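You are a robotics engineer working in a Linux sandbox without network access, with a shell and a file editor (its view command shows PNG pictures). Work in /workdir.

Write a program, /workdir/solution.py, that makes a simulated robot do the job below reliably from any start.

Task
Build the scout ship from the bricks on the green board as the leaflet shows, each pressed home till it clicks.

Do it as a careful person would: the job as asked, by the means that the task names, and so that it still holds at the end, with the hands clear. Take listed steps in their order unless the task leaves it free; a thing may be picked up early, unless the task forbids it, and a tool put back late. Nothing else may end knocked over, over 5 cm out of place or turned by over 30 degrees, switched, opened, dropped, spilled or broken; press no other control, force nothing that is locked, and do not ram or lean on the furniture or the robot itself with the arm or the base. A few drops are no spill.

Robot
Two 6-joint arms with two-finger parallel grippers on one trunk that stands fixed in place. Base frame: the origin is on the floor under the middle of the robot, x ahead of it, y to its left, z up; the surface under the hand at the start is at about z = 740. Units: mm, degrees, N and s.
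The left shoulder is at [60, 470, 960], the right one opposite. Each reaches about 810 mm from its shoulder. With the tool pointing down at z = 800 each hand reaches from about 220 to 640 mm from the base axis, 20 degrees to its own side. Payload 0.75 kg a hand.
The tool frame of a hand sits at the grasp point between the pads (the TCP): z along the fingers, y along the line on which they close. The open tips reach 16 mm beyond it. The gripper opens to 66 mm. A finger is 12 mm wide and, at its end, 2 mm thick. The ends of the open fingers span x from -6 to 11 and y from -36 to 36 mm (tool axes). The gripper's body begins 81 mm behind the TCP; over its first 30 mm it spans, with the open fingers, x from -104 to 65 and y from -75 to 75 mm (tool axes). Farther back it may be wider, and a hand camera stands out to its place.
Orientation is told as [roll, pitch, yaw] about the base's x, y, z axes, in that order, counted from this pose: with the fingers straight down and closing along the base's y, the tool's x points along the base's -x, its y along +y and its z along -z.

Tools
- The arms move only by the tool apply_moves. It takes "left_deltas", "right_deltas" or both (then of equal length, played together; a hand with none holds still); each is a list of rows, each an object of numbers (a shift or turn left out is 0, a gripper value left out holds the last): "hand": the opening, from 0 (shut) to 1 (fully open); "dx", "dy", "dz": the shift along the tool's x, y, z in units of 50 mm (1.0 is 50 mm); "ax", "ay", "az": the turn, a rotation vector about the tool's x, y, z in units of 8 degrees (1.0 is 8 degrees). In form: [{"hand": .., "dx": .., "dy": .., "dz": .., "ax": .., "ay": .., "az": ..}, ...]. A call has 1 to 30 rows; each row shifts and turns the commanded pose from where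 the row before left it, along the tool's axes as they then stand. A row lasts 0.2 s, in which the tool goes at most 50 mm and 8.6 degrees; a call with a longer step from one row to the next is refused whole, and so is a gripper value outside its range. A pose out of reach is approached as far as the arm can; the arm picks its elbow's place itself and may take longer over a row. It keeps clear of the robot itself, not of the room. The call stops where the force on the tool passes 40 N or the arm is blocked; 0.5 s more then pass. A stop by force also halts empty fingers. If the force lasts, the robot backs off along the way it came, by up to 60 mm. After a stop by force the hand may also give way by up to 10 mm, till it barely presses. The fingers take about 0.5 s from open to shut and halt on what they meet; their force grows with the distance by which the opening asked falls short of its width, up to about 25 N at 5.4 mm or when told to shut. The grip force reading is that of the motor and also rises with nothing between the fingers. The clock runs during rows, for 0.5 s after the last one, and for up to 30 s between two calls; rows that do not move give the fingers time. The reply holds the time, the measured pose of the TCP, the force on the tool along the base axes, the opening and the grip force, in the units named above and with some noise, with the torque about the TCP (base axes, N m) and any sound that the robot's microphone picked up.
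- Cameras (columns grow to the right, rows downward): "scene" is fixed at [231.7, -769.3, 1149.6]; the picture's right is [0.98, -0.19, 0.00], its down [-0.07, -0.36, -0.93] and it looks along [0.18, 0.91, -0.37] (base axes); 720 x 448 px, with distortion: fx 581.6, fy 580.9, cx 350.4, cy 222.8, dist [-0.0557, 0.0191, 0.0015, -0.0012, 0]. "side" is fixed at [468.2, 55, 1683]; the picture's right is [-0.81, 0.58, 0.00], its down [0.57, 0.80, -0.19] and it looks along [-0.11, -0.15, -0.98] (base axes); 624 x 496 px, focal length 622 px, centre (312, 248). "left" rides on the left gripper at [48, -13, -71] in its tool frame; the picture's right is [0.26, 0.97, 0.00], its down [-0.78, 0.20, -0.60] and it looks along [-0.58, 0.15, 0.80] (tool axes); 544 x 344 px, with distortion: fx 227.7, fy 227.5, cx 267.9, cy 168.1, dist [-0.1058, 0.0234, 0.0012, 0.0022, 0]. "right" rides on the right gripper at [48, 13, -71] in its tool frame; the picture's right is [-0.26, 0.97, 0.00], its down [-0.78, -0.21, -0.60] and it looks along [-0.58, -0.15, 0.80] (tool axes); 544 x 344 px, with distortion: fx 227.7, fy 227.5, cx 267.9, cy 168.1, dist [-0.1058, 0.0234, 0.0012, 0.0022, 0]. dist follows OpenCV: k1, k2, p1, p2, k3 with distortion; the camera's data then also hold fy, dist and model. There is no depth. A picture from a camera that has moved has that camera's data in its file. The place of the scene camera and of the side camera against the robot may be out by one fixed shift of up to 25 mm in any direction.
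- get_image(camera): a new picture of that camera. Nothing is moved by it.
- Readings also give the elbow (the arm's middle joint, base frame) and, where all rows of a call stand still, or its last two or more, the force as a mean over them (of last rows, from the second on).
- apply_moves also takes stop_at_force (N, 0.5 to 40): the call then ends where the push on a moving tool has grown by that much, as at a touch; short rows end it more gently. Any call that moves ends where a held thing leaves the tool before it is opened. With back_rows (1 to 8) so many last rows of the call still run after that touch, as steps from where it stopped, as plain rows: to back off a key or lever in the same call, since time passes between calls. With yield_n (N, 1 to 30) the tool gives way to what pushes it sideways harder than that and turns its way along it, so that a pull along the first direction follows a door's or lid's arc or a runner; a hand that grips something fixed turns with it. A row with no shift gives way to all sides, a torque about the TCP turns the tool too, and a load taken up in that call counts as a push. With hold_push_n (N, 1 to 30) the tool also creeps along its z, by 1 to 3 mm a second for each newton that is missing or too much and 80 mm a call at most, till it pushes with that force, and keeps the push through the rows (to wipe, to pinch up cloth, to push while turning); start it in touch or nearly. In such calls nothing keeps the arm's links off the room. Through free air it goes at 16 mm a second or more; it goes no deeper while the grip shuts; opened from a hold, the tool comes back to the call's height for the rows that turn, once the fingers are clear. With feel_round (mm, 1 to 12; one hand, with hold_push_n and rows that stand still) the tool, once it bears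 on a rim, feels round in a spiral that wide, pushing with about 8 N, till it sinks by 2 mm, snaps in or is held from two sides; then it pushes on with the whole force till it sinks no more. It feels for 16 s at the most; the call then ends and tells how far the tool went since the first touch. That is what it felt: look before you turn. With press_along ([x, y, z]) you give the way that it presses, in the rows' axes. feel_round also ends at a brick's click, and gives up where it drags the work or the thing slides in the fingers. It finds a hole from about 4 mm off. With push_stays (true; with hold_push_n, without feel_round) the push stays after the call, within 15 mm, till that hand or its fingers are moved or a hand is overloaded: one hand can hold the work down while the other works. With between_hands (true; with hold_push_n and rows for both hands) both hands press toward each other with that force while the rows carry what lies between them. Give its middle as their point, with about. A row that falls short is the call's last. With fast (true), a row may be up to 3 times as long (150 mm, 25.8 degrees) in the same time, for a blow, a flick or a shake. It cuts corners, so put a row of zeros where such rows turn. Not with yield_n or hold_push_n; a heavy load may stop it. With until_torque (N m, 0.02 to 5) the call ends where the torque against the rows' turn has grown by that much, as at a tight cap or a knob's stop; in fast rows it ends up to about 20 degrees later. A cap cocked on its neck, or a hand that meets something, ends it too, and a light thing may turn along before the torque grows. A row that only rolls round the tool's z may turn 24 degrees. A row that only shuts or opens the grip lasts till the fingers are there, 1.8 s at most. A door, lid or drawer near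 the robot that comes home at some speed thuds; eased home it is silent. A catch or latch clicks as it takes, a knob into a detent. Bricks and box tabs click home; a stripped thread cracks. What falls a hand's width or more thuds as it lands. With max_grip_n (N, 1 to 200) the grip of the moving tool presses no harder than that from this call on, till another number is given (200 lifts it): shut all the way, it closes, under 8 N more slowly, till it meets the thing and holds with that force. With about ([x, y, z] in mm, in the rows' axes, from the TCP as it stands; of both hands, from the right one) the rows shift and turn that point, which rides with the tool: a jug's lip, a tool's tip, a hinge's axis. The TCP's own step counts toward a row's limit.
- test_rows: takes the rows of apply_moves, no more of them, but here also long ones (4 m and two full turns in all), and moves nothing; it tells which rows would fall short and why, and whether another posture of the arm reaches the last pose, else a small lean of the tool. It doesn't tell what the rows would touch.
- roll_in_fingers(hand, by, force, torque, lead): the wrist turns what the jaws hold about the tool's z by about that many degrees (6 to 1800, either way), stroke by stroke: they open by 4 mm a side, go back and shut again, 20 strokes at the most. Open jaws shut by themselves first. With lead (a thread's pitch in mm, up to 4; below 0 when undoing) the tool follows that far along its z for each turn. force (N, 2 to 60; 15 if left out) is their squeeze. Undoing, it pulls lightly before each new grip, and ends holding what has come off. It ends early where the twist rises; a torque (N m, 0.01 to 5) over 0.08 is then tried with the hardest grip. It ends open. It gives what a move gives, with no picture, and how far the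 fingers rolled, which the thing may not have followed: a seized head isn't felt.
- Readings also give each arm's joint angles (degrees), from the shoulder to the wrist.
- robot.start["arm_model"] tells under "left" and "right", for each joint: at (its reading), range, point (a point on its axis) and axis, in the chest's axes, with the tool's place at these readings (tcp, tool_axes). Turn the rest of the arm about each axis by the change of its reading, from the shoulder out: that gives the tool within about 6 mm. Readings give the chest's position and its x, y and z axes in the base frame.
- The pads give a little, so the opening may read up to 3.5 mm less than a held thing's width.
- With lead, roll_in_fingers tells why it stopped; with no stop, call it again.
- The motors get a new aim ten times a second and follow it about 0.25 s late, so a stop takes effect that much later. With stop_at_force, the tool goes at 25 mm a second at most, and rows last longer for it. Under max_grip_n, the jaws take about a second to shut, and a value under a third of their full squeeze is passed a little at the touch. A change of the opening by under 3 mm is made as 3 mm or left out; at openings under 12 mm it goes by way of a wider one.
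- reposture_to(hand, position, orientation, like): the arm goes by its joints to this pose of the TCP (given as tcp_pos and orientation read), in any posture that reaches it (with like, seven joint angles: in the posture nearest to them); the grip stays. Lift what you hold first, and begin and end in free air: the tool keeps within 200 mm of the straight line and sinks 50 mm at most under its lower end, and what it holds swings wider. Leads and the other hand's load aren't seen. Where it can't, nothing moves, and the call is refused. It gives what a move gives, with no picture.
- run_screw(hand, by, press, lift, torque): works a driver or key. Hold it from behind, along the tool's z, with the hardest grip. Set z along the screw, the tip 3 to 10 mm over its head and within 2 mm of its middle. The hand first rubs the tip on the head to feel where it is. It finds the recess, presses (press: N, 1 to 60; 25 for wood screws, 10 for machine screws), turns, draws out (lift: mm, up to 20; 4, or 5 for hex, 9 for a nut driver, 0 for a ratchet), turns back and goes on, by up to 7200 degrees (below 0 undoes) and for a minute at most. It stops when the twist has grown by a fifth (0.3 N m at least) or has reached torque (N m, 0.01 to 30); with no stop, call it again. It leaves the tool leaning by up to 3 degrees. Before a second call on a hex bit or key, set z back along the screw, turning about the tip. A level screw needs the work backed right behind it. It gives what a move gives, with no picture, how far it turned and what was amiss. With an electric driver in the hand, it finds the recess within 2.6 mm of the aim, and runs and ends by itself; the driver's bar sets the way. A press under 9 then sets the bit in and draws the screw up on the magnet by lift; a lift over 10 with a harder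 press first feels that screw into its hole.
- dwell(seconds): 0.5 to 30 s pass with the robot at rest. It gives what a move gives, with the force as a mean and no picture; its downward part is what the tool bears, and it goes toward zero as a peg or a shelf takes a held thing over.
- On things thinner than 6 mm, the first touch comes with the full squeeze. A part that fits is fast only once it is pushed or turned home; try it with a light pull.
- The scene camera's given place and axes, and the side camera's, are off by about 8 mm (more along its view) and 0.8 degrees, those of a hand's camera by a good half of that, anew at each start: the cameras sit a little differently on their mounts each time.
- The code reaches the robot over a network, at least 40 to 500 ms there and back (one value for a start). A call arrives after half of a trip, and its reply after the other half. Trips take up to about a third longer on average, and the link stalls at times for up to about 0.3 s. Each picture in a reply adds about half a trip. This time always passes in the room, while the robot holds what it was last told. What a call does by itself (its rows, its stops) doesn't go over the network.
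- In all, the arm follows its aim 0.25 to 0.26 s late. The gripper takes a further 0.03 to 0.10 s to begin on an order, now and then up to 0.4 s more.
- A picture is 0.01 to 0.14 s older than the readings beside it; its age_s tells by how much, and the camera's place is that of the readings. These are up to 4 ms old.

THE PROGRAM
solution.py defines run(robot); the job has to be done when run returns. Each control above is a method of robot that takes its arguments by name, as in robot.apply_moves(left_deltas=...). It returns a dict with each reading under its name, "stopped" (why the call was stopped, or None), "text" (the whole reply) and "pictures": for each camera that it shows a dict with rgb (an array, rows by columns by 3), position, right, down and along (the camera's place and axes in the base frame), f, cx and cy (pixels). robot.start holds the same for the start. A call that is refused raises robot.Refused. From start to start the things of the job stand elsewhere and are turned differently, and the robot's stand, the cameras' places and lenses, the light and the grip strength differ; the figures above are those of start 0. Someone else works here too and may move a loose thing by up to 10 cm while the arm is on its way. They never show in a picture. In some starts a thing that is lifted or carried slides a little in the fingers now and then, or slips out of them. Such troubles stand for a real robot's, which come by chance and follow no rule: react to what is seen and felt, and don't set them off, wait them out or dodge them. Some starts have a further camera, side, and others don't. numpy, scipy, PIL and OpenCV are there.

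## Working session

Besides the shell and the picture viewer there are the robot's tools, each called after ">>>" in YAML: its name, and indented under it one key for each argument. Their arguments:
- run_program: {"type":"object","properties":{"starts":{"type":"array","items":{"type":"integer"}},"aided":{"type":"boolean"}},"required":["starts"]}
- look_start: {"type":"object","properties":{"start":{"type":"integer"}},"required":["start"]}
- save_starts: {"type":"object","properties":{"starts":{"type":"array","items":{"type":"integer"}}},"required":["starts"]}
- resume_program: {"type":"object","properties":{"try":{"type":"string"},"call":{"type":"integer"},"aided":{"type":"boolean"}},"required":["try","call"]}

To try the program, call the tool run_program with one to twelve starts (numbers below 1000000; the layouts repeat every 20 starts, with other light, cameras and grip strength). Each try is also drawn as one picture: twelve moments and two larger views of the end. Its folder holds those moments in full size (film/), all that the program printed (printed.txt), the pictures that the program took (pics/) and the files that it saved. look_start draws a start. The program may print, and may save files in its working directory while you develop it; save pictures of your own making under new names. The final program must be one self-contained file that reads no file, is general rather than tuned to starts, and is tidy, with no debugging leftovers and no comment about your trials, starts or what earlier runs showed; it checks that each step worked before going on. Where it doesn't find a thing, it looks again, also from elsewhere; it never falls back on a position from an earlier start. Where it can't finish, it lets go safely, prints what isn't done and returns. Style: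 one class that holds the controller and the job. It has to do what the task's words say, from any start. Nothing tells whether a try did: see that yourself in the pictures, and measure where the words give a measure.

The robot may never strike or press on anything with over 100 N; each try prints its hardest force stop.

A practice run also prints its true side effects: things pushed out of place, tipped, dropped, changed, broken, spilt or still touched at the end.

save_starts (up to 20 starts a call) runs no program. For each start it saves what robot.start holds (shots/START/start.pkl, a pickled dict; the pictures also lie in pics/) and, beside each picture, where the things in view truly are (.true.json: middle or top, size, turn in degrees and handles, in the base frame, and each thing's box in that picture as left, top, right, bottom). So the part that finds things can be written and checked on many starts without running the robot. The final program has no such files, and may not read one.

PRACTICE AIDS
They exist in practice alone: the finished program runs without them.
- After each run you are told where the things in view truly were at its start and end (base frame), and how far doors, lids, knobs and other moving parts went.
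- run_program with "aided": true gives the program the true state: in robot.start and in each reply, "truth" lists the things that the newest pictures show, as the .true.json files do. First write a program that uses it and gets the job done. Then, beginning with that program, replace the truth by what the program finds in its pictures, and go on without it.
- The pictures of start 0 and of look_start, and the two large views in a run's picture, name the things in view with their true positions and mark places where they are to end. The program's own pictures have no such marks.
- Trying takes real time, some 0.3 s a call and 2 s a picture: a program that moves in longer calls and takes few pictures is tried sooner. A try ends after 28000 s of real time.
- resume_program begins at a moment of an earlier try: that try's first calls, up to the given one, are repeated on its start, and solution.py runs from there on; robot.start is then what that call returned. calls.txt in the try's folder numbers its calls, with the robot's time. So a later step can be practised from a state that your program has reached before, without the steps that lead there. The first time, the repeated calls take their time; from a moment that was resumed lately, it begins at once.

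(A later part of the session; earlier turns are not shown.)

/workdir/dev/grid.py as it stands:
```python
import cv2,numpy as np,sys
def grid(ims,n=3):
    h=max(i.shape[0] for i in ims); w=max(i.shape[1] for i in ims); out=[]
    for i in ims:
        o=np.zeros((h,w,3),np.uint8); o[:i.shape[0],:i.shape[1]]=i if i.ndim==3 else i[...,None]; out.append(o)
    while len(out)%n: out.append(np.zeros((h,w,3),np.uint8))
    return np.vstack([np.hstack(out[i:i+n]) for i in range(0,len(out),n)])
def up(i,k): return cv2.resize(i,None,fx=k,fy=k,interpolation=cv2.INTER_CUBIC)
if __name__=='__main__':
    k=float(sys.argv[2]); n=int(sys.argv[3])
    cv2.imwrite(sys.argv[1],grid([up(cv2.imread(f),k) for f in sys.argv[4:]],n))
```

```bash
cd /workdir; cat src/e_room.py src/f_job.py
```

```text
# ---------------------------------------------------------------- room for the hands

PAD = np.array([4.55, 0, TIP])
BODY = np.array([[x, y, z] for x, half, levels in (
    (-112, 24, (-85, -150)), (-70, 24, (-85,)), (65, 25, (-68, -90)), (28, 75, (-75, -111)), (-28, 75, (-75, -111)),
    (-33, 60, (-40,)), (27, 60, (-40,)), (-45, 45, (-220,)), (45, 45, (-220,)))
    for y in np.linspace(-half, half, 5) for z in levels], float)
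LOWEST_ANGLES = np.array([-100., -40, 22, -85, 18, -170])
HIGHEST_ANGLES = np.array([100., 68, 150, 85, 122, 170])


def hand_points(opening):
    """Points on the hand (tool axes), and the room that each needs beyond what the fingertips need."""
    corners = np.vstack([finger_points(opening, side, (0, 3, 6, 10, 15, 22, 30, 40)) for side in (-1, 1)])
    points = np.vstack([corners, corners.reshape(-1, 2, 2, 3).mean(1).reshape(-1, 3), BODY])
    return points, np.minimum(.07 * (TIP - points[:, 2]), 7)


def brick_box(shape, pose):
    half = np.r_[shape.half, (HEIGHT + STUD_HEIGHT) / 2]
    return Record(pose=pose @ shifted(z=half[2]), half=half, rounding=0.)


def box_clearance(room, points):
    return np.min([box_distance(carry(inverse(box.pose), points), box.half) - box.rounding for box in room.boxes]
                  + [np.full(points.shape[:-1], np.inf)], 0)


def clearance(room, points):
    """The distance of points from the table, the board, the leaflet behind it, the robot's stand and the boxes."""
    on_board = carry(inverse(room.board), points)
    x, z = points[..., 0], points[..., 2]
    gaps = [z - TABLE_TOP, box_distance(on_board + 4 * UP, np.r_[BOARD_HALF, 4]),
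            .85 * (BOARD_HALF[1] + 18 + .6 * (z - TABLE_TOP) - on_board[..., 1]), np.maximum(x - 185, z - 838)]
    return np.minimum(np.min(gaps, 0), box_clearance(room, points))


def hand_clearance(room, poses, opening):
    points, slack = hand_points(opening)
    return (clearance(room, np.array([carry(pose, points) for pose in poses])) - slack).min()


def strain(joints):
    """0 for an easy posture, more toward the arm's limits, and infinite beyond them."""
    if joints is None or (joints < LOWEST_ANGLES).any() or (joints > HIGHEST_ANGLES).any():
        return np.inf
    return np.square(np.maximum(16 - np.minimum(joints - LOWEST_ANGLES, HIGHEST_ANGLES - joints), 0)).sum() / 8


def in_steps(hand, stops, pace, swing=8.):
    """Joint angles from the first stop on through the others, at most so many mm and degrees of the tool apart."""
    path = []
    for first, last in zip(stops, stops[1:]):
        count, excess = 1, 1.
        while excess >= 1:
            count = int(np.ceil(count * excess))
            leg = np.linspace(first, last, count + 1)
            poses = [forward(hand, joints) for joints in leg]
            steps = np.array([step_between(a, b) for a, b in zip(poses, poses[1:])])
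            excess = max(np.linalg.norm(steps[:, :3], axis=1).max() / pace,
                         np.linalg.norm(steps[:, 3:], axis=1).max() / swing) * 1.0001
        path += list(leg[1:])
    return path


def grip_at(point, closing, approach):
    """The tool's pose that puts the middle between its fingertips on a point."""
    axes = np.c_[np.cross(closing, approach), closing, approach]
    return frame(axes, point - axes @ PAD)


def upright_grips(shape, forward_shift):
    """Ways to hold a brick by its long sides for building, with the fingertips clear of the studs below it."""
    for pitch, side in product((0, 8, -8, 15, -15, 22, -22), (1, -1)):
        lean = np.sin(np.radians(pitch))
        point = np.array([forward_shift - 1.5 * shape.sloped, 0, 3.7 + 4.9 * abs(lean)])
        yield Record(pose=grip_at(point, np.array([0., side, 0.]), about_y(pitch) @ -UP), width=2 * shape.half[1],
                     cost=abs(pitch))


def any_grips(shape, pose):
    """Ways to hold a brick that lies anyhow; each is a list of the same grip at falling depths."""
    down = -pose[2, :3]
    for axis, side, pitch in product((0, 1), (1, -1), (0, 12, -12, 24, -24, 32, -32, 38, -38, 44, -44, 50, -50)):
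        closing = np.eye(3)[axis] * side
        if abs(closing @ down) > .6:
            continue
        approach = turn(pitch * closing) @ unit(down - closing * (closing @ down))
        point = MIDDLE
        if shape.sloped:
            point = np.array([0, 0, 2.5] if axis == 0 else [-1.5, 0, 4.2])
            if axis == 0 and abs(approach[1]) < .55:
                continue
        yield [Record(pose=grip_at(point + depth * approach, closing, approach), width=2 * shape.half[axis],
                      cost=.2 * abs(pitch) + 3 * abs(depth - 1.5) + 20 * abs(closing @ down) + 10 * (shape.sloped > axis))
               for depth in (1.5, 0, -1.5)]


# ---------------------------------------------------------------- the job

# The leaflet's steps: colour, kind, place on the plate, layer and the way the brick faces.
STEPS = [("white", "2x4", -16, 0, 0, 0), ("yellow", "2x2", 8, 0, 0, 0), ("orange", "slope", 24, 0, 0, 0),
         ("blue", "slope", -16, 16, 0, 90), ("blue", "slope", -16, -16, 0, -90), ("white", "2x3", -20, 0, 1, 0),
         ("black", "slope", 0, 0, 1, 0), ("red", "slope", -24, 0, 2, 0)]
KINDS = {"white": ("2x3", "2x4"), "yellow": ("2x2",), "purple": ("2x2",), "orange": ("slope",), "blue": ("slope",),
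         "black": ("slope",), "red": ("slope",)}
PARKED = {"left": frame(DOWN, (300, 400, 1000)), "right": frame(DOWN, (300, -400, 1000))}
FRICTION = np.array([.15, .9, .25, .15, .25, .15])
SAG = np.array([0, 1.25, .3, 0, .05, 0])
STIFFNESS = np.array([300., 300, 250, 115, 115, 60])
COARSE, FINE = (25, 16, 10, 6, 4, 3, 2, 2), (9, 6, 4, 3, 2, 2)


class ShipBuilder:
    """Moves the arms, keeps track of what lies where, and builds. A step that goes amiss raises RuntimeError."""

    def __init__(self, robot):
        self.robot, self.now = robot, robot.start
        self.belief = new_belief()
        self.aim = {hand: self.joints(hand) for hand in HANDS}
        self.sag = {hand: SAG.copy() for hand in HANDS}
        self.mat, self.views_taken = {}, dict.fromkeys(HANDS, 0)
        self.loose, self.built, self.held = [], [], None

    # ------------------------------------------------------------ readings

    def joints(self, hand):
        roll, pitch, yaw = self.now[hand + "_orientation"]
        return backward(hand, frame(about_z(yaw) @ about_y(pitch) @ about_x(roll) @ DOWN, self.now[hand + "_tcp_pos"]))

    def tool(self, hand):
        return tool_pose(self.belief.mean, hand, self.joints(hand))

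    def opening(self, hand):
        return self.now[hand + "_grip_width"]

    def reach(self, hand, pose):
        return joints_for(self.belief.mean, hand, pose)

    def slab(self, name):
        return slab_pose(self.belief.mean, name)

    def room(self, but=None):
        boxes = [brick_box(part.shape, self.slab("plate") @ part.seat) for part in self.built]
        if "plate" in self.belief.known:
            boxes.append(Record(pose=self.slab("plate"), half=np.r_[PLATE_HALF, STUD_HEIGHT], rounding=0.))
        for brick in self.loose:
            if brick is not but and brick.pose is not None:
                boxes.append(brick_box(brick.shape, brick.pose))
            elif brick is not but:
                boxes.append(Record(pose=shifted(*brick.centre), half=np.array([1., 1., 0.]) * (
                    9 if brick.colour == "white" else 3), rounding=10.))
        board = self.slab("board") if "board" in self.belief.known else frame(about_z(-90), (450, 0, BOARD_TOP))
        return Record(board=board, boxes=boxes)

    # ------------------------------------------------------------ motion

    def send(self, hand, aims, grip=None, **options):
        """Plays these motor aims, one a row."""
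        poses = [forward(hand, joints) for joints in [self.aim[hand]] + in_steps(hand, [self.aim[hand]] + aims, 49, 8.5)]
        rows = [dict(zip(("dx", "dy", "dz", "ax", "ay", "az"), (step_between(a, b) / np.repeat([50, 8], 3)).tolist()))
                for a, b in zip(poses, poses[1:])]
        if grip is not None:
            rows[0]["hand"] = min(grip / FULL_OPENING, 1.)
        for first in range(0, len(rows), 30):
            self.now = self.robot.apply_moves(**{hand + "_deltas": rows[first:first + 30]}, **options)
            if self.now["stopped"]:
                self.aim[hand] = self.joints(hand)
                return False
        self.aim[hand] = aims[-1]
        return True

    def drive(self, hand, goals, pace=40., grip=None, free=True):
        """Takes the joints through these angles, with each motor's aim leading by its sag and friction."""
        here, aims = self.joints(hand), []
        lag = here - self.aim[hand]
        for joints in in_steps(hand, [here] + goals, pace):
            moving = np.abs(joints - here) > .03
            lag = np.where(moving, self.sag[hand] - FRICTION * np.sign(joints - here), lag)
            aims.append(joints - lag)
            here = joints
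        if not self.send(hand, aims, grip):
            raise RuntimeError(f"the {hand} hand was stopped on its way")
        if free:
            self.sag[hand] += .4 * moving * np.clip(self.joints(hand) - goals[-1], -1, 1)

    def anchor(self, hand, pose):
        """Gives the arm an absolute aim in free air."""
        yaw, pitch, roll = Rotation.from_matrix(pose[:3, :3] @ DOWN).as_euler("ZYX", degrees=True).tolist()
        self.now = self.robot.reposture_to(hand=hand, position=pose[:3, 3].tolist(), orientation=[roll, pitch, yaw])
        self.aim[hand] = backward(hand, pose)

    def raised(self, hand, joints, height):
        """A posture with the tool at least this high, drawn toward the shoulder if need be."""
        pose = forward(hand, joints)
        rise = max(height - pose[2, 3], 0)
        inward = unit((SHOULDER[hand] - pose[:3, 3]) * [1, 1, 0])
        options = [backward(hand, shifted(*rise * (UP + share * inward)) @ pose) for share in (0, .3, .6, 1)]
        return next((option for option in options if strain(option) < np.inf), joints)

    def travel(self, hand, goal, grip=None):
        """Takes the hand from one free posture to another, as high as it needs to clear everything."""
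        room, here = self.room(), self.joints(hand)
        opening = max(self.opening(hand), grip or 0)

        def leeway(path):
            return hand_clearance(room, [tool_pose(self.belief.mean, hand, joints) for joints in path], opening)

        needed = min(20, leeway([here]) - 1, leeway([goal]) - 1)
        for height in (0, 810, 835, 870, 920, 980):
            stops = [self.raised(hand, here, height), self.raised(hand, goal, height), goal]
            stops = [b for a, b in zip([here] + stops, stops) if np.abs(b - a).max() > .01] or [goal]
            if leeway(in_steps(hand, [here] + stops, 12)) >= needed:
                return self.drive(hand, stops, grip=grip)
        raise RuntimeError(f"the {hand} hand has no free way")

    def park(self, hand):
        if np.linalg.norm(self.tool(hand)[:3, 3] - PARKED[hand][:3, 3]) > 40:
            self.travel(hand, backward(hand, PARKED[hand]))

    def use(self, hand):
        self.park(HANDS[hand == "left"])

    def go(self, hand, pose, pace=15., free=True):
        """A short straight move of the tool."""
        goal = self.reach(hand, pose)
        if goal is None:
            raise RuntimeError(f"the {hand} hand can't reach")
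        self.drive(hand, [goal], pace, free=free)

    def settle(self, hand, pose, within, tries):
        """Moves the tool to a pose till it is there within so many mm sideways and a few in height."""
        for _ in range(tries):
            miss = carry(self.tool(hand), PAD) - carry(pose, PAD)
            if np.hypot(*miss[:2]) < within and abs(miss[2]) < 2.5:
                return
            self.go(hand, pose, 5)

    def bend_for(self, hand, force):
        """How far the motors' aims have to lead for the fingertips to push with this force."""
        joints = self.joints(hand)
        tips = np.array([carry(forward(hand, joints + .01 * step), PAD) for step in np.vstack([np.zeros(6), np.eye(6)])])
        levers = (tips[1:] - tips[0]) / np.radians(.01) / 1000
        return np.degrees(levers @ force / STIFFNESS)

    def set_fingers(self, hand, width, **options):
        self.now = self.robot.apply_moves(**{hand + "_deltas": [{"hand": min(width / FULL_OPENING, 1.)}]}, **options)

    # ------------------------------------------------------------ looking

    def picture(self, hand):
        picture = self.robot.get_image(camera=hand)["pictures"][hand]
        return make_view(picture, hand, self.joints(hand), self.opening(hand))

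    def prepare(self, view):
        balance(view, self.mat[view.hand])
        view.hidden = view.fingers = finger_mask(view, self.belief.mount[view.hand])
        return view

    def mount(self, hand):
        return self.belief.mount[hand] @ moved(self.belief.mean[PART[hand]][9:15])

    def look(self, hand):
        """Takes a picture, and corrects by it where the hand, the board, the plate and the loose bricks are."""
        return self.digest(self.prepare(self.picture(hand)))

    def digest(self, view):
        belief, hand = self.belief, view.hand
        self.views_taken[hand] += 1
        age(belief, view)
        view.hidden = self.masked(view)
        names = [name for name in ("board", "plate") if name in belief.known]
        while names:
            before = belief.mean, belief.spread
            view.fits = absorb(belief, view, names, COARSE if self.views_taken[hand] < 5 else FINE)
            worst = min(names, key=lambda name: (view.fits[name].hits + 4) / (view.fits[name].free + 4))
            if view.fits[worst].hits + 4 > .45 * view.fits[worst].free:
                break
            belief.mean, belief.spread = before
            names.remove(worst)
        view.fitting = [name for name in names if view.fits[name].hits > 30]
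        view.pose, view.hidden = camera_pose(belief, view), self.masked(view)
        view.on_mat, view.on_plate = np.zeros((2, *view.bright.shape), np.float32)
        view.plate_bright = 0
        paint_slab(view.on_mat, view, inverse(view.pose) @ self.slab("board"), MAT_HALF - 1)
        if "plate" in belief.known:
            paint_slab(view.on_plate, view, inverse(view.pose) @ self.slab("plate"), PLATE_HALF + 3)
            view.on_mat *= 1 - view.on_plate
            bare = view.bright[(view.on_plate > view.hidden) & (view.green < .15)]
            view.plate_bright = np.median(bare) + .25 if len(bare) else 0
            self.note_bricks(view)
        return view

    def masked(self, view):
        """The parts of a picture that the fingers, the held brick and the ship cover."""
        mask, to_camera = view.fingers.copy(), inverse(camera_pose(self.belief, view))
        for part in self.built:
            points = carry(to_camera @ self.slab("plate") @ part.seat, part.shape.hull)
            if points[:, 2].min() > 20:
                cover(mask, view, points, 4)
        if self.held is not None and self.held.hand == view.hand:
            cover(mask, view, carry(inverse(self.mount(view.hand)) @ self.held.pose, self.held.shape.hull), 8)
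        return mask

    def note_bricks(self, view):
        """Adds the bricks that a picture shows to the list, and strikes those that have gone."""
        board, eye = inverse(self.slab("board")), view.pose[:3, 3]
        shown = []
        for colour in KINDS:
            for centre in colour_blobs(view, colour):
                distance, place = np.linalg.norm(centre - eye), carry(board, centre)
                if distance > 400 or place[1] > BOARD_HALF[1] + 15 or centre[0] < 185 or abs(place[0]) > 380:
                    continue
                near = [brick for brick in self.loose if brick.colour == colour and not any(brick is b for b in shown)
                        and np.linalg.norm((brick.centre - centre)[:2]) < 8 + max(distance, brick.distance) / 20]
                brick = min(near, key=lambda b: np.linalg.norm(b.centre - centre), default=None)
                if brick is None:
                    brick = Record(colour=colour, centre=centre, distance=distance, shape=None, pose=None, doubts=0)
                    self.loose.append(brick)
                elif brick.pose is None and distance < brick.distance:
                    brick.centre, brick.distance = centre, distance
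                shown.append(brick)
        self.loose = [brick for brick in self.loose if any(brick is b for b in shown) or not in_plain_view(
            view, brick.centre, max(.9 * brick.distance, 200))]

    def viewpoint(self, hand, target, height, unlike=(), ahead=(25, 0, 55, 90)):
        """A posture near the present one that shows a point from this height, from another side than these views."""
        room, here, options = self.room(), self.joints(hand), []
        outward = unit((target - SHOULDER[hand]) * [1, 1, 0])
        for heading, (rank, offset), lean in product(range(0, 360, 15), enumerate(ahead), (0, 15, 30)):
            axes = turn(lean * np.cross(outward, UP)) @ about_z(heading) @ DOWN
            pose = frame(axes, target - axes @ [-offset, 0, height])
            joints = self.reach(hand, pose)
            cost = strain(joints)
            if cost < np.inf:
                eye = (pose @ MOUNT[hand])[:3, 3]
                apart = min((angle_between(eye - target, view.pose[:3, 3] - target) for view in unlike), default=90)
                cost += 10 * rank + lean + .08 * np.abs(joints - here).max() + 4 * max(42 - apart, 0)
                options.append((cost, joints, pose))
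        for _, joints, pose in sorted(options, key=lambda option: option[0]):
            if hand_clearance(room, [pose], FULL_OPENING) > 12:
                return joints
        raise RuntimeError(f"the {hand} hand has no place to look from")

    def look_at(self, hand, target, height, unlike=()):
        self.use(hand)
        self.travel(hand, self.viewpoint(hand, target, height, unlike), None if self.held else FULL_OPENING)
        return self.look(hand)

    @staticmethod
    def nearer_hand(point):
        return HANDS[int(point[1] < 0)]

    def get_bearings(self):
        """Finds the cameras' mounts, the board and the plate, and learns how the arms stray from their readings."""
        views = [self.picture(hand) for hand in HANDS]
        for view in views:
            self.mat[view.hand] = mat_colour(view.rgb)[0]
            balance(view, self.mat[view.hand])
            self.belief.mount[view.hand] = fit_mount([view])
            self.prepare(view)
        score, place = find_board(self.belief, views)
        set_slab(self.belief, "board", place, (15, 15, 4))
        for view in views:
            self.digest(view)
        for hand in HANDS:
            self.anchor(hand, forward(hand, self.joints(hand)))
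        centre = carry(self.slab("board"), np.array([0, -40, 0]))
        first = self.nearer_hand(centre)
        views = [self.look_at(first, centre, 150)]
        views.append(self.look_at(first, centre, 150, views))
        score, place = find_plate(self.belief, views)
        set_slab(self.belief, "plate", place, (8, 8, 5))
        for hand in (first, HANDS[first == "left"]):
            views = []
            for _ in range(3):
                views.append(self.look_at(hand, self.slab("plate")[:3, 3], 90, views))

    def survey(self, height=150):
        for x in (-220, 0, 200):
            target = carry(self.slab("board"), np.array([x, -50, 0]))
            target[0] = max(target[0], 280)
            self.look_at(self.nearer_hand(target), target, height)

    def sightings(self, views, colour, centre, radius):
        return [make_sighting(view, view.pose, colour, centre, radius) for view in views]

    def fit(self, brick, views):
        """Sets a loose brick's kind and pose from close pictures; returns by how much these beat the next best."""
        radius = max(SHAPES[kind].radius for kind in KINDS[brick.colour])
        centre = crossing(self.sightings(views, brick.colour, brick.centre, radius + 8), brick.centre[2])
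        if centre is None:
            return None
        sightings = [s for s in self.sightings(views, brick.colour, centre, radius + 10) if s.free.sum() > 500]
        rim = box_distance(carry(inverse(self.slab("board")), centre), BOARD_HALF)
        on_plate = box_distance(carry(inverse(self.slab("plate")), centre), PLATE_HALF)
        levels = [level for level, near in ((TABLE_TOP, rim > -8), (BOARD_TOP, rim < radius),
                                            (LEVEL["plate"] + STUD_HEIGHT, on_plate < 3)) if near]
        may_lean = -8 < rim < radius + 4 or box_clearance(self.room(brick), centre) < radius + 4
        fits = sorted((Record(shape=SHAPES[kind], **vars(fit)) for kind in KINDS[brick.colour]
                       for fit in fit_brick(SHAPES[kind], sightings, centre, levels, may_lean)), key=lambda f: -f.score)
        best = fits[0]
        if best.score < .25 * 4 * best.shape.half.prod():
            return None
        brick.shape, brick.pose, brick.flat, brick.centre = best.shape, best.pose, best.flat, carry(best.pose, MIDDLE)
        brick.distance, brick.score = 150, best.score
        return best.score - max((fit.score for fit in fits if fit.shape is not best.shape
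                                 or turn_between(best.shape, best.pose, fit.pose) > 20), default=0)

    def inspect(self, brick, hand):
        """Looks at a brick from several sides till its pose is plain; False if no brick is there."""
        views = []
        while len(views) < 4:
            views.append(self.look_at(hand, brick.centre, 50, views))
            if not any(brick is other for other in self.loose):
                return False
            if len(views) > 1:
                lead = self.fit(brick, views)
                if lead is None or lead > 18:
                    break
        if lead is None:
            return False
        for other in self.loose:
            if other is not brick and other.pose is None and np.linalg.norm(other.centre - brick.centre) < 50:
                self.fit(other, views)
        return True

    # ------------------------------------------------------------ taking a brick

    def take(self, brick, hand, grip):
        """Grips a brick and lifts it."""
        self.use(hand)
        back = shifted(z=-17)
        self.travel(hand, self.reach(hand, brick.pose @ grip.pose @ shifted(z=-30)), grip.opening)
        self.go(hand, brick.pose @ grip.pose @ back, 7)
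        sighting = self.sightings([self.look(hand)], brick.colour, brick.centre, brick.shape.radius + 10)[0]
        prior = (resting(brick.shape, brick.pose, carry(brick.pose, brick.shape.hull)[:, 2].min()) if brick.flat
                 else (brick.pose, np.diag(np.repeat([1., 1.], 3) ** -2.)))
        pose = refine(brick.shape, [sighting], brick.pose, prior)
        if likeness(brick.shape, sighting, inverse(sighting.camera) @ pose) < .4 * brick.score - 40:
            brick.pose = None
            raise RuntimeError(f"the {brick.colour} brick isn't where it was")
        brick.pose = pose
        self.settle(hand, pose @ grip.pose @ shifted(z=-11), 1., 4)
        self.go(hand, pose @ grip.pose @ shifted(z=-4), 4)
        self.go(hand, pose @ grip.pose, 3)
        self.set_fingers(hand, 0, max_grip_n=4)
        in_hand = inverse(self.tool(hand)) @ pose
        self.set_fingers(hand, 0, max_grip_n=200)
        self.loose = [other for other in self.loose if other is not brick]
        self.held = Record(hand=hand, colour=brick.colour, shape=brick.shape, width=grip.width,
                           pose=squared(in_hand, inverse(grip.pose)))
        self.go(hand, shifted(z=30) @ self.tool(hand), 10)

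    def check_grip(self, view):
        """Measures how the brick sits between the fingers."""
        held = self.held
        view.hidden = view.fingers
        sighting = make_sighting(view, self.mount(held.hand), held.colour, carry(held.pose, MIDDLE), held.shape.radius + 10)
        held.pose, score = fit_held(held.shape, sighting, held.pose)
        return score


def run(robot):
    ShipBuilder(robot).build()
```

```bash
cd /workdir; cat dev/log.py dev/x1.py dev/sv.py; ls runs; ls shots | head -50
```

```text
# ---- development only
import pickle, traceback, time
np.set_printoptions(precision=2,suppress=True,linewidth=200)
_F=open('o.txt','w')
def P(*a): print(*a,file=_F,flush=True)
_PICS=[]
def _wrap(name,after):
    f=getattr(ShipBuilder,name)
    def g(s,*a,**k):
        r=f(s,*a,**k); after(s,r,*a,**k); return r
    setattr(ShipBuilder,name,g)
def _digested(s,r,v):
    v.n=len(_PICS)
    d={k:getattr(v,k) for k in('hand','joints','opening','focal','centre','lens','pose','plate_bright')}; d['rgb']=v.rgb.astype(np.uint8)
    d.update(t=s.now['t'],mat=s.mat[v.hand],mount=s.mount(v.hand),mean=s.belief.mean.copy(),held=None if s.held is None else(s.held.colour,[k for k in SHAPES if SHAPES[k] is s.held.shape][0],s.held.pose.copy()),built=len(s.built),loose=[(b.colour,b.centre,b.pose) for b in s.loose])
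    _PICS.append(v.n); pickle.dump(d,open(f'v{v.n:03d}.pkl','wb'))
    P(f"  view {v.n} t={s.now['t']:.0f}",v.hand[0],{k[0]:(int(t.hits),int(t.free)) for k,t in v.fits.items()},s.belief.mean[42:],len(s.loose))
_wrap('digest',_digested)
def _fitted(s,r,b,vs):
    P('  fit',b.colour,b.centre,None if r is None else(round(r),round(b.score),b.flat,round(tilt_of(b.pose)),round(heading_of(b.pose))))
_wrap('fit',_fitted)
_wrap('check_grip',lambda s,r,v:P('  grip',round(r),step_between(frame(DOWN),s.held.pose),s.opening(s.held.hand)))
def sound(s): return [l for l in s.now['text'].split('\n') if ':' not in l or l.split(':')[0] not in s.now]
def sound(s): return [l for l in s.now['text'].split('\n') if not l.startswith(('t:','stops so','left_','right_','chest','left joints','right joints'))]
def run(robot):
    s=ShipBuilder(robot)
    try: exp(s)
    except Exception: P(traceback.format_exc()); print('EXC')
def press(s,h,Fs,off,drop):
    a0=s.aim[h].copy(); here=s.tool(h)
    down=s.reach(h,shifted(z=-drop)@here)-s.joints(h)
    a1=s.joints(h)+down-np.where(abs(down)>.1,s.sag[h]-FRICTION*np.sign(down),s.joints(h)-a0)
    for F in Fs:
        ok=s.send(h,[a1+s.bend_for(h,-F*UP)]*2); P('   F',F,'off',off(),s.now[h+'_contact_force'],sound(s))
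        if not ok: return s.aim[h]
    return a1
def exp(s):
    s.get_bearings()
    h=s.nearer_hand(s.slab('plate')[:3,3])
    for name,col,seat in(('by-four','white',shifted(-16,0,0)),('red','red',shifted(24,0,0))):
        t=[t for t in s.robot.start['truth'] if name in t['name']][0]
        s.look_at(h,np.array(t['centre']),100)
        b=min([b for b in s.loose if b.colour==col],key=lambda b:np.linalg.norm(b.centre-t['centre'])); s.inspect(b,h)
        O=[]
        for g in upright_grips(b.shape,0):
            c=g.cost+strain(s.reach(h,b.pose@g.pose))+strain(s.reach(h,s.slab('plate')@seat@g.pose)); O.append((c,g))
        c,g=min(O,key=lambda o:o[0]); g.opening=30
        s.take(b,h,g); P('held',step_between(frame(DOWN),s.held.pose),s.opening(h),sound(s)); s.look(h)
        goal=lambda x=0,y=0,z=0: s.slab('plate')@seat@shifted(x,y,z)@inverse(s.held.pose)
        off=lambda: step_between(s.slab('plate')@seat,s.tool(h)@s.held.pose)
        s.travel(h,s.reach(h,goal(z=30))); s.go(h,goal(z=10),5)
        s.look(h); P('off',off())
        for i in range(12):
            s.go(h,goal(z=4),5); o=off()
            if np.hypot(*o[:2])<.6 and o[2]>2: break
        a1=press(s,h,(0,3,7,12)+((16,20,25,30) if col=='red' else()),off,off()[2]-1.7)
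        s.look(h); P('off',off())
        s.send(h,[a1]); s.set_fingers(h,26); s.held=None; s.built.append(Record(shape=b.shape,seat=seat))
        s.go(h,shifted(z=25)@s.tool(h),10); s.set_fingers(h,0); s.look(h)
        R=(inverse(s.slab('plate')@seat)@s.tool(h))[:3,:3]
        for x in((0,12,-12) if col=='white' else(-4,)):
            top=lambda z: s.slab('plate')@seat@frame(R,np.array([x,0,9.6+z])-R@PAD)
            off=lambda: carry(inverse(s.slab('plate')@seat)@s.tool(h),PAD)-[0,0,9.6]
            s.go(h,top(12),5); s.go(h,top(6),5); s.settle(h,top(6),1,5); P('top',x,off())
            a1=press(s,h,(0,4,8,12,15,18,21,24,27,30,33,36,39,45),off,off()[2]-3.2)
            s.send(h,[a1]); s.go(h,top(25),10); s.anchor(h,forward(h,s.joints(h))); s.look(h)
"""sv.py run crop(0/1) ids... : montage of logged views"""
import sys,pickle,glob; sys.path.insert(0,'dev')
from grid import *
d=glob.glob(f'runs/{sys.argv[1]}*')[0]; crop=int(sys.argv[2]); ims=[]
for i in sys.argv[3:]:
    v=pickle.load(open(f'{d}/v{int(i):03d}.pkl','rb')); im=v['rgb'][...,::-1]
    im=up(im[65:190,195:345],3) if crop else im.copy()
    cv2.putText(im,str(i),(4,16),0,.6,(0,255,255),2); ims.append(im)
cv2.imwrite('view/a.png',grid(ims,3 if len(ims)!=4 else 2))
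002_start7
003_start8
004_start4
004_start6
004_start9
005_start0
005_start1
005_start2
006_start10
006_start14
006_start16
006_start3
006_start4
006_start5
006_start6
006_start7
006_start8
007_start0
007_start8
008_start0
009_start0
009_start8
010_start0
011_start0
011_start7
012_start7
013_start7
014_start7
015_start0
015_start7
0
1
10
11
12
13
14
15
16
17
18
19
2
3
4
5
6
7
8
9
```

View /workdir/start0/pics/000_scene.png

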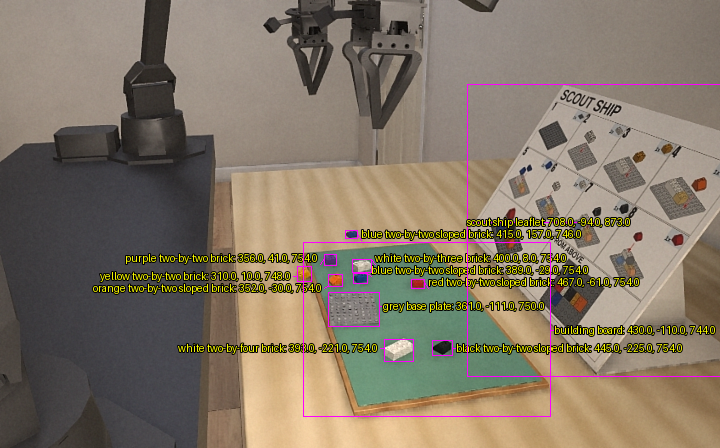

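```bash
cd /workdir; cat runs/015_start0/o.txt | tail -90; ls runs/015_start0 runs/015_start0/film; tail -30 runs/015_start0/calls.txt
```

```text
  view 0 t=0 l {'b': (106, 106)} [435.7  -96.82 -88.03   0.     0.     0.  ] 0
  view 1 t=0 r {'b': (144, 150)} [430.86 -98.26 -88.15   0.     0.     0.  ] 0
  view 2 t=7 r {'b': (162, 167)} [ 424.39 -102.3   -88.34    0.      0.      0.  ] 0
  view 3 t=11 r {'b': (117, 125)} [ 423.64 -103.56  -88.69    0.      0.      0.  ] 0
  view 4 t=13 r {'b': (55, 62), 'p': (111, 136)} [ 423.56 -102.92  -88.73  355.04 -105.91   83.17] 5
  view 5 t=17 r {'b': (122, 127), 'p': (115, 129)} [ 423.78 -102.88  -88.61  354.73 -106.1    83.36] 7
  view 6 t=21 r {'b': (106, 111), 'p': (116, 133)} [ 424.2  -102.13  -88.66  354.9  -105.68   83.24] 7
  view 7 t=28 l {'b': (125, 129), 'p': (124, 136)} [ 430.2  -106.12  -89.84  361.03 -108.12   81.91] 9
  view 8 t=31 l {'b': (101, 108), 'p': (115, 136)} [ 430.71 -106.65  -89.96  361.68 -108.67   81.89] 10
  view 9 t=37 l {'b': (101, 105), 'p': (124, 136)} [ 430.81 -106.87  -90.05  361.74 -108.45   81.84] 10
  view 10 t=44 r {'b': (117, 121), 'p': (37, 54)} [ 429.69 -107.44  -90.24  360.46 -108.94   81.75] 9
  view 11 t=45 r {'b': (98, 102), 'p': (14, 29)} [ 429.39 -107.68  -90.29  360.2  -109.23   81.77] 10
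  view 12 t=48 r {'b': (55, 55), 'p': (21, 21)} [ 429.48 -107.76  -90.27  360.27 -109.1    81.79] 12
  fit white [ 391.87 -219.12  753.24] (107, 406, True, 0, -152)
  view 13 t=54 r {'b': (49, 54), 'p': (35, 56)} [ 429.21 -107.94  -90.32  360.   -109.32   81.7 ] 11
held [  -3.6     0.    -18.      0.16    0.   -180.  ] 15.1 []
  view 14 t=62 r {'b': (48, 52), 'p': (63, 78)} [ 429.02 -108.24  -90.35  359.86 -109.68   81.7 ] 10
  view 15 t=67 r {'b': (37, 41), 'p': (51, 62)} [ 428.72 -108.38  -90.42  359.65 -109.52   81.53] 12
off [-1.72  0.35  9.6   0.01 -0.18 -0.11]
   F 0 off [-0.34  0.01  1.44 -0.43  0.02 -0.03] [0.2, -0.8, 4.7] []
   F 3 off [-0.23 -0.07  1.44 -0.43  0.02 -0.03] [-0.7, 0.0, 8.2] []
   F 7 off [-0.21 -0.02  1.35 -0.32  0.02 -0.03] [-0.8, -0.9, 12.3] []
   F 12 off [-0.25 -0.03  1.25 -0.33  0.13 -0.03] [1.3, 0.4, 16.3] []
  view 16 t=76 r {'b': (38, 40), 'p': (51, 59)} [ 428.6  -108.43  -90.43  359.62 -109.5    81.47] 13
off [-0.37  0.04  1.58 -0.34  0.   -0.01]
  view 17 t=80 r {'b': (24, 29), 'p': (63, 79)} [ 428.53 -108.44  -90.43  359.49 -109.45   81.49] 13
top 0 [ 0.47 -0.4   6.34]
   F 0 off [ 0.11 -0.14  2.54] [0.3, 0.6, 1.4] []
   F 4 off [0.11 0.07 2.14] [-0.7, -0.1, 6.7] []
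   F 8 off [0.23 0.24 2.03] [-0.1, 1.5, 12.2] []
   F 12 off [0.26 0.24 1.93] [1.5, 2.1, 15.0] []
   F 15 off [0.2  0.3  1.92] [0.1, 0.5, 17.3] []
   F 18 off [0.2  0.3  1.82] [1.5, 2.3, 21.2] []
   F 21 off [0.25 0.2  1.72] [1.5, 0.6, 25.0] []
   F 24 off [0.14 0.28 1.62] [2.2, 2.9, 24.2] []
   F 27 off [0.14 0.28 1.52] [2.6, 2.7, 27.9] []
   F 30 off [0.12 0.38 1.52] [1.3, 2.7, 29.1] []
   F 33 off [0.13 0.78 0.71] [2.7, 4.0, 28.3] []
   F 36 off [0.2  0.76 0.64] [2.6, 3.4, 33.0] []
   F 39 off [0.12 0.65 0.54] [3.1, 3.1, 34.2] []
   F 45 off [0.02 0.35 0.81] [0.1, -1.0, 2.7] ['heard: click', 'stopped in row 2 (right hand): the force on the tool passed its limit at 40 N (the readings are from after the stop); the commanded pose is now the measured one']
  view 18 t=99 r {'b': (22, 37)} [ 428.53 -108.44  -90.43  359.47 -109.45   81.49] 13
top 12 [12.41 -0.55  6.98]
   F 0 off [12.48 -1.08  1.95] [0.2, 0.7, 0.9] []
   F 4 off [12.15 -1.    0.75] [1.4, 0.4, 9.4] []
   F 8 off [12.12 -0.96  0.64] [1.4, 0.8, 12.1] []
   F 12 off [12.12 -0.96  0.64] [1.9, 1.2, 15.6] []
   F 15 off [12.14 -1.    0.53] [2.5, 1.1, 16.3] []
   F 18 off [12.12 -0.91  0.53] [2.3, 1.9, 19.5] []
   F 21 off [12.03 -0.88  0.54] [3.0, 2.1, 19.2] []
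   F 24 off [11.98 -0.79  0.44] [2.1, 2.0, 21.9] []
   F 27 off [12.02 -0.93  0.33] [3.1, 2.3, 30.9] []
   F 30 off [11.89 -0.8   0.34] [3.2, 2.5, 31.3] []
   F 33 off [11.87 -0.84  0.23] [3.2, 2.6, 34.1] []
   F 36 off [11.86 -0.75  0.23] [3.6, 2.5, 34.6] []
   F 39 off [11.76 -0.75  0.83] [-2.0, -1.9, 5.6] ['stopped in row 2 (right hand): the force on the tool passed its limit at 42 N (the readings are from after the stop); the commanded pose is now the measured one']
  view 19 t=120 r {'b': (25, 40)} [ 428.53 -108.43  -90.43  359.48 -109.45   81.48] 13
top -12 [-11.35  -0.37   5.62]
   F 0 off [-13.07   1.07   1.03] [-0.3, -1.9, 3.6] []
   F 4 off [-13.06   0.97   1.04] [0.0, -0.4, 7.7] []
   F 8 off [-13.02   1.03   0.92] [-0.5, -0.3, 12.1] []
   F 12 off [-13.01   0.93   0.82] [-1.3, -1.3, 15.9] []
   F 15 off [-12.95   1.01   0.75] [0.4, 1.3, 17.3] []
   F 18 off [-12.95   1.01   0.75] [1.3, -0.3, 23.2] []
   F 21 off [-12.96   0.97   0.63] [1.3, 1.5, 24.5] []
   F 24 off [-12.96   0.97   0.63] [1.0, 0.7, 27.3] []
   F 27 off [-12.98   1.06   0.53] [0.4, 0.2, 27.8] []
   F 30 off [-12.88   0.93   0.52] [1.4, 0.5, 34.5] []
   F 33 off [-13.03   0.61   0.22] [1.1, 1.7, 35.4] []
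   F 36 off [-13.01   0.65   0.23] [2.1, 0.9, 34.9] []
   F 39 off [-13.03   0.75   0.23] [2.2, 1.8, 36.2] []
   F 45 off [-13.19   1.14   1.03] [-1.3, -2.1, 4.8] ['stopped in row 2 (right hand): the force on the tool passed its limit at 44 N (the readings are from after the stop); the commanded pose is now the measured one']
  view 20 t=143 r {'b': (18, 34)} [ 428.52 -108.43  -90.44  359.48 -109.44   81.48] 12
  view 21 t=145 r {'b': (71, 71)} [ 428.49 -108.49  -90.37  359.48 -109.63   81.53] 13
  view 22 t=147 r {'b': (68, 68)} [ 428.52 -108.51  -90.36  359.52 -109.61   81.54] 14
  view 23 t=150 r {'b': (55, 55)} [ 428.4  -108.61  -90.35  359.44 -109.68   81.56] 15
  fit red [460.55 -54.02 752.  ] None
Traceback (most recent call last):
  File "solution.py", line 1268, in run
    try: exp(s)
         ~~~^^^
  File "solution.py", line 1286, in exp
    for g in upright_grips(b.shape,0):
             ~~~~~~~~~~~~~^^^^^^^^^^^
  File "solution.py", line 851, in upright_grips
    point = np.array([forward_shift - 1.5 * shape.sloped, 0, 3.7 + 4.9 * abs(lean)])
                                            ^^^^^^^^^^^^
AttributeError: 'NoneType' object has no attribute 'sloped'

runs/015_start0:
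calls.txt
film
film.png
o.txt
pics
printed.txt
solution.py
v000.pkl
v001.pkl
v002.pkl
v003.pkl
v004.pkl
v005.pkl
v006.pkl
v007.pkl
v008.pkl
v009.pkl
v010.pkl
v011.pkl
v012.pkl
v013.pkl
v014.pkl
v015.pkl
v016.pkl
v017.pkl
v018.pkl
v019.pkl
v020.pkl
v021.pkl
v022.pkl
v023.pkl

runs/015_start0/film:
00_0s.png
01_13s.png
02_28s.png
03_44s.png
04_59s.png
05_72s.png
06_87s.png
07_99s.png
08_111s.png
09_124s.png
10_139s.png
11_150s.png
100 121.9 s apply_moves
101 122.8 s apply_moves
102 123.5 s apply_moves
103 124.3 s apply_moves
104 125.2 s apply_moves
105 126.0 s apply_moves
106 127.0 s apply_moves
107 128.0 s apply_moves
108 129.0 s apply_moves
109 130.0 s apply_moves
110 131.0 s apply_moves
111 132.0 s apply_moves
112 133.0 s apply_moves
113 133.9 s apply_moves
114 134.9 s apply_moves
115 135.9 s apply_moves
116 136.9 s apply_moves
117 137.9 s apply_moves
118 139.1 s apply_moves
119 140.0 s apply_moves
120 140.8 s apply_moves
121 142.0 s apply_moves
122 142.9 s reposture_to
123 142.9 s get_image
124 145.1 s apply_moves
125 145.2 s get_image
126 146.6 s apply_moves
127 146.7 s get_image
128 150.0 s apply_moves
129 150.1 s get_image
```

```bash
cd /workdir; python3 dev/sv.py 015_start0 1 13 14 15 16 17 18; cp view/a.png view/b.png; python3 dev/sv.py 015_start0 0 13 14 15 16 17 18; cat dev/t6.py dev/t7.py dev/ld.py dev/t5.py dev/grid.py
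```

```text
from t5 import *
C=cases(); ims=[]
for i in map(int,sys.argv[1:]):
    c=C[i]; t=c['t']; col,k=kind(t['name']); sh=SHAPES[k]; vs=views(c)
    for v in vs[:2]:
        u=project(v,carry(inverse(v.pose),np.array(t['centre'],float))).astype(int); u=np.clip(u,0,[543,343]); half=45
        im=up(cv2.copyMakeBorder(v.rgb.astype(np.uint8),60,60,60,60,0)[u[1]+60-half:u[1]+60+half,u[0]+60-half:u[0]+60+half,::-1],3).copy()
        cv2.putText(im,f"{i} {col} {t.get('tilt',0)}",(2,14),0,.5,(255,255,255),1); ims.append(im)
cv2.imwrite('view/a.png',grid(ims,6))
from t5 import *
C=cases(); ims=[]
for i in map(int,sys.argv[1:]):
    c=C[i]; t=c['t']; col,k=kind(t['name']); sh=SHAPES[k]; vs=views(c)
    print([np.round(carry(inverse(v.pose),np.array(t['centre'],float))) for v in vs],[round(angle_between(v.pose[:3,3]-t['centre'],UP)) for v in vs])
    vs=vs[:2]
    S=[make_sighting(v,v.pose,col,np.array(t['centre']),sh.radius+10) for v in vs]
    p=crossing(S,t['centre'][2]); print('cross',p-t['centre'])
    P=frame(about_z(t['yaw']),[p[0],p[1],t['centre'][2]-5.65]); Q=refine(sh,S,P)
    print(i,col,step_between(P,Q),[likeness(sh,s,inverse(s.camera)@Q) for s in S])
    ims+=[draw(x,sh,Q,3) for x in S]
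    for s in S:
        u=project(s.view,carry(inverse(s.camera)@Q,MIDDLE)).astype(int); ims.append(up(((cv2.getRectSubPix(s.evidence,(90,90),tuple(map(float,u)))+1)*127).astype(np.uint8),3))
cv2.imwrite('view/a.png',grid(ims,4))
import sys,glob,pickle,time; sys.path.insert(0,'dev')
from grid import *
for n in sorted(glob.glob('src/[a-d]_*.py')): exec(compile(open(n).read(),n,'exec'))
np.set_printoptions(precision=2,suppress=True,linewidth=220)
def replay(f,verbose=False):
    D=pickle.load(open(f,'rb')); A=[e for e in D['log'] if e['tag']=='pic']; B=new_belief(); V=[]
    for e in A: v=make_view(e['pic'],e['h'],e['q'],e['w']); v.e=e; V.append(v)
    for h in HANDS:
        W=[v for v in V if v.hand==h]; mat,share=mat_colour(W[0].rgb)
        for v in W: balance(v,mat)
        B.mount[h]=fit_mount(W[:2])
        for v in W: v.hidden=finger_mask(v,B.mount[h])
    R=[v for v in V if v.hand=='right'][:5]
    s,p=find_board(B,R); set_slab(B,'board',p,(15,15,4))
    s2,p2=find_plate(B,R[2:]); set_slab(B,'plate',p2,(8,8,5))
    if verbose: print(f,s,np.array(p),s2,np.array(p2))
    n={h:0 for h in HANDS}
    for v in V:
        n[v.hand]+=1; age(B,v); before=camera_pose(B,v)
        ft=absorb(B,v,['board','plate'] if n[v.hand]>2 else ['board'],(25,16,10,6,4,3,2,2) if n[v.hand]<5 else(6,4,3,2,2))
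        v.pose=camera_pose(B,v); v.mean=B.mean.copy(); v.mount=B.mount[v.hand]
        if verbose: print(v.hand[0],v.e['what'][:12],{k:(int(t.hits),int(t.free)) for k,t in ft.items()},step_between(before,v.pose),B.mean[42:],B.mean[PART[v.hand]][15:])
    return D,B,V
from ld import *
import os
def kind(n): return n.split()[0], 'slope' if 'slope' in n else {'two-by-four':'2x4','two-by-three':'2x3','two-by-two':'2x2'}[n.split()[1]]
def draw(sg,shape,pose,k=2.2,half=45):
    v=sg.view; seen=inverse(sg.camera)@pose; u=project(v,carry(seen,MIDDLE)).astype(int); u=np.clip(u,0,[543,343])
    im=up(cv2.copyMakeBorder(v.rgb.astype(np.uint8),60,60,60,60,0)[u[1]+60-half:u[1]+60+half,u[0]+60-half:u[0]+60+half,::-1],k).copy()
    e=brick_edges(shape,inverse(seen)[:3,3],True); P=np.vstack([e.points,np.c_[shape.studs,np.full(len(shape.studs),11.3)]])
    for i,p in enumerate(project(v,carry(seen,P))): cv2.circle(im,tuple(np.round((p-u+half+.5)*k-.5).astype(int)),1 if i<len(e.points) else 2,(255,0,255) if i<len(e.points) else (255,255,0),-1)
    return im
def cases():
    if os.path.exists('dev/cases.pkl'): return pickle.load(open('dev/cases.pkl','rb'))
    out=[]
    for f in sorted(glob.glob('runs/00[56]_*/log.pkl')):
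        D,B,V=replay(f); W=[v for v in V if 'centre' in v.e]
        for i in range(0,len(W),3):
            vs=W[i:i+3]; e=vs[1].e
            t=[[t for t in v.e['truth'] if t['name']==e['what'] and np.linalg.norm(np.array(t['centre'])-e['centre'])<3] for v in vs]
            if all(t): out.append(dict(f=f,t=t[0][0],vs=[dict(pic=v.e['pic'],q=v.joints,w=v.opening,h=v.hand,pose=v.pose,mount=v.mount,board=slab_pose(v.mean,'board'),mat=mat_colour([x for x in V if x.hand==v.hand][0].rgb)[0]) for v in vs]))
    pickle.dump(out,open('dev/cases.pkl','wb')); return out
def views(c):
    out=[]
    for d in c['vs']:
        v=make_view(d['pic'],d['h'],d['q'],d['w']); balance(v,d['mat']); v.hidden=finger_mask(v,d['mount']); v.pose=d['pose']; v.on_mat=np.zeros_like(v.bright); paint_slab(v.on_mat,v,inverse(v.pose)@d['board'],MAT_HALF-1); out.append(v)
    return out
if __name__=='__main__':
    ims=[];bad=[]
    C=cases(); sel=[int(a) for a in sys.argv[1:]] or range(len(C))
    for i in sel:
        c=C[i]; t=c['t']; col,k=kind(t['name']); sh=SHAPES[k]; vs=views(c)[:2]; t0=time.time()
        S=[make_sighting(v,v.pose,col,np.array(t['centre']),sh.radius+10) for v in vs]
        p=crossing(S,t['centre'][2])
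        if p is None: print(i,'no blob',t['name']); continue
        d=box_distance(carry(inverse(c['vs'][1]['board']),p),BOARD_HALF); lean=-8<d<sh.radius+4; R=fit_brick(sh,S,p,[740,748] if lean else [748 if d<0 else 740],lean); s,P=R[0].score,R[0].pose; nxt=[(f.score,turn_between(sh,P,f.pose)) for f in R if turn_between(sh,P,f.pose)>20]
        dy=(heading_of(P)-t['yaw']+180/len(sh.alike))%(360/len(sh.alike))-180/len(sh.alike)
        flag=abs(tilt_of(P)-t.get('tilt',0))>6 or(abs(dy)>5 and t.get('tilt',0)<50)
        if flag or s-nxt[0][0]<15 or len(sys.argv)>1: print(i,col,k,round(d),R[0].flat,'tilt',t.get('tilt',0),round(tilt_of(P),1),'dyaw',round(dy,1),'dp',carry(P,UP*5.65)-t['centre'],'low',round(carry(P,sh.hull)[:,2].min(),1),'s',round(s),'gap',np.array([s-nxt[0][0],nxt[0][1]]).round() if nxt else None,round(time.time()-t0,1),'BAD'*bool(flag))
        if flag or len(sys.argv)>1: ims+=[draw(x,sh,P) for x in S]
    if ims: cv2.imwrite('view/a.png',grid(ims[:48],8))
import cv2,numpy as np,sys
def grid(ims,n=3):
    h=max(i.shape[0] for i in ims); w=max(i.shape[1] for i in ims); out=[]
    for i in ims:
        o=np.zeros((h,w,3),np.uint8); o[:i.shape[0],:i.shape[1]]=i if i.ndim==3 else i[...,None]; out.append(o)
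    while len(out)%n: out.append(np.zeros((h,w,3),np.uint8))
    return np.vstack([np.hstack(out[i:i+n]) for i in range(0,len(out),n)])
def up(i,k): return cv2.resize(i,None,fx=k,fy=k,interpolation=cv2.INTER_CUBIC)
if __name__=='__main__':
    k=float(sys.argv[2]); n=int(sys.argv[3])
    cv2.imwrite(sys.argv[1],grid([up(cv2.imread(f),k) for f in sys.argv[4:]],n))
```

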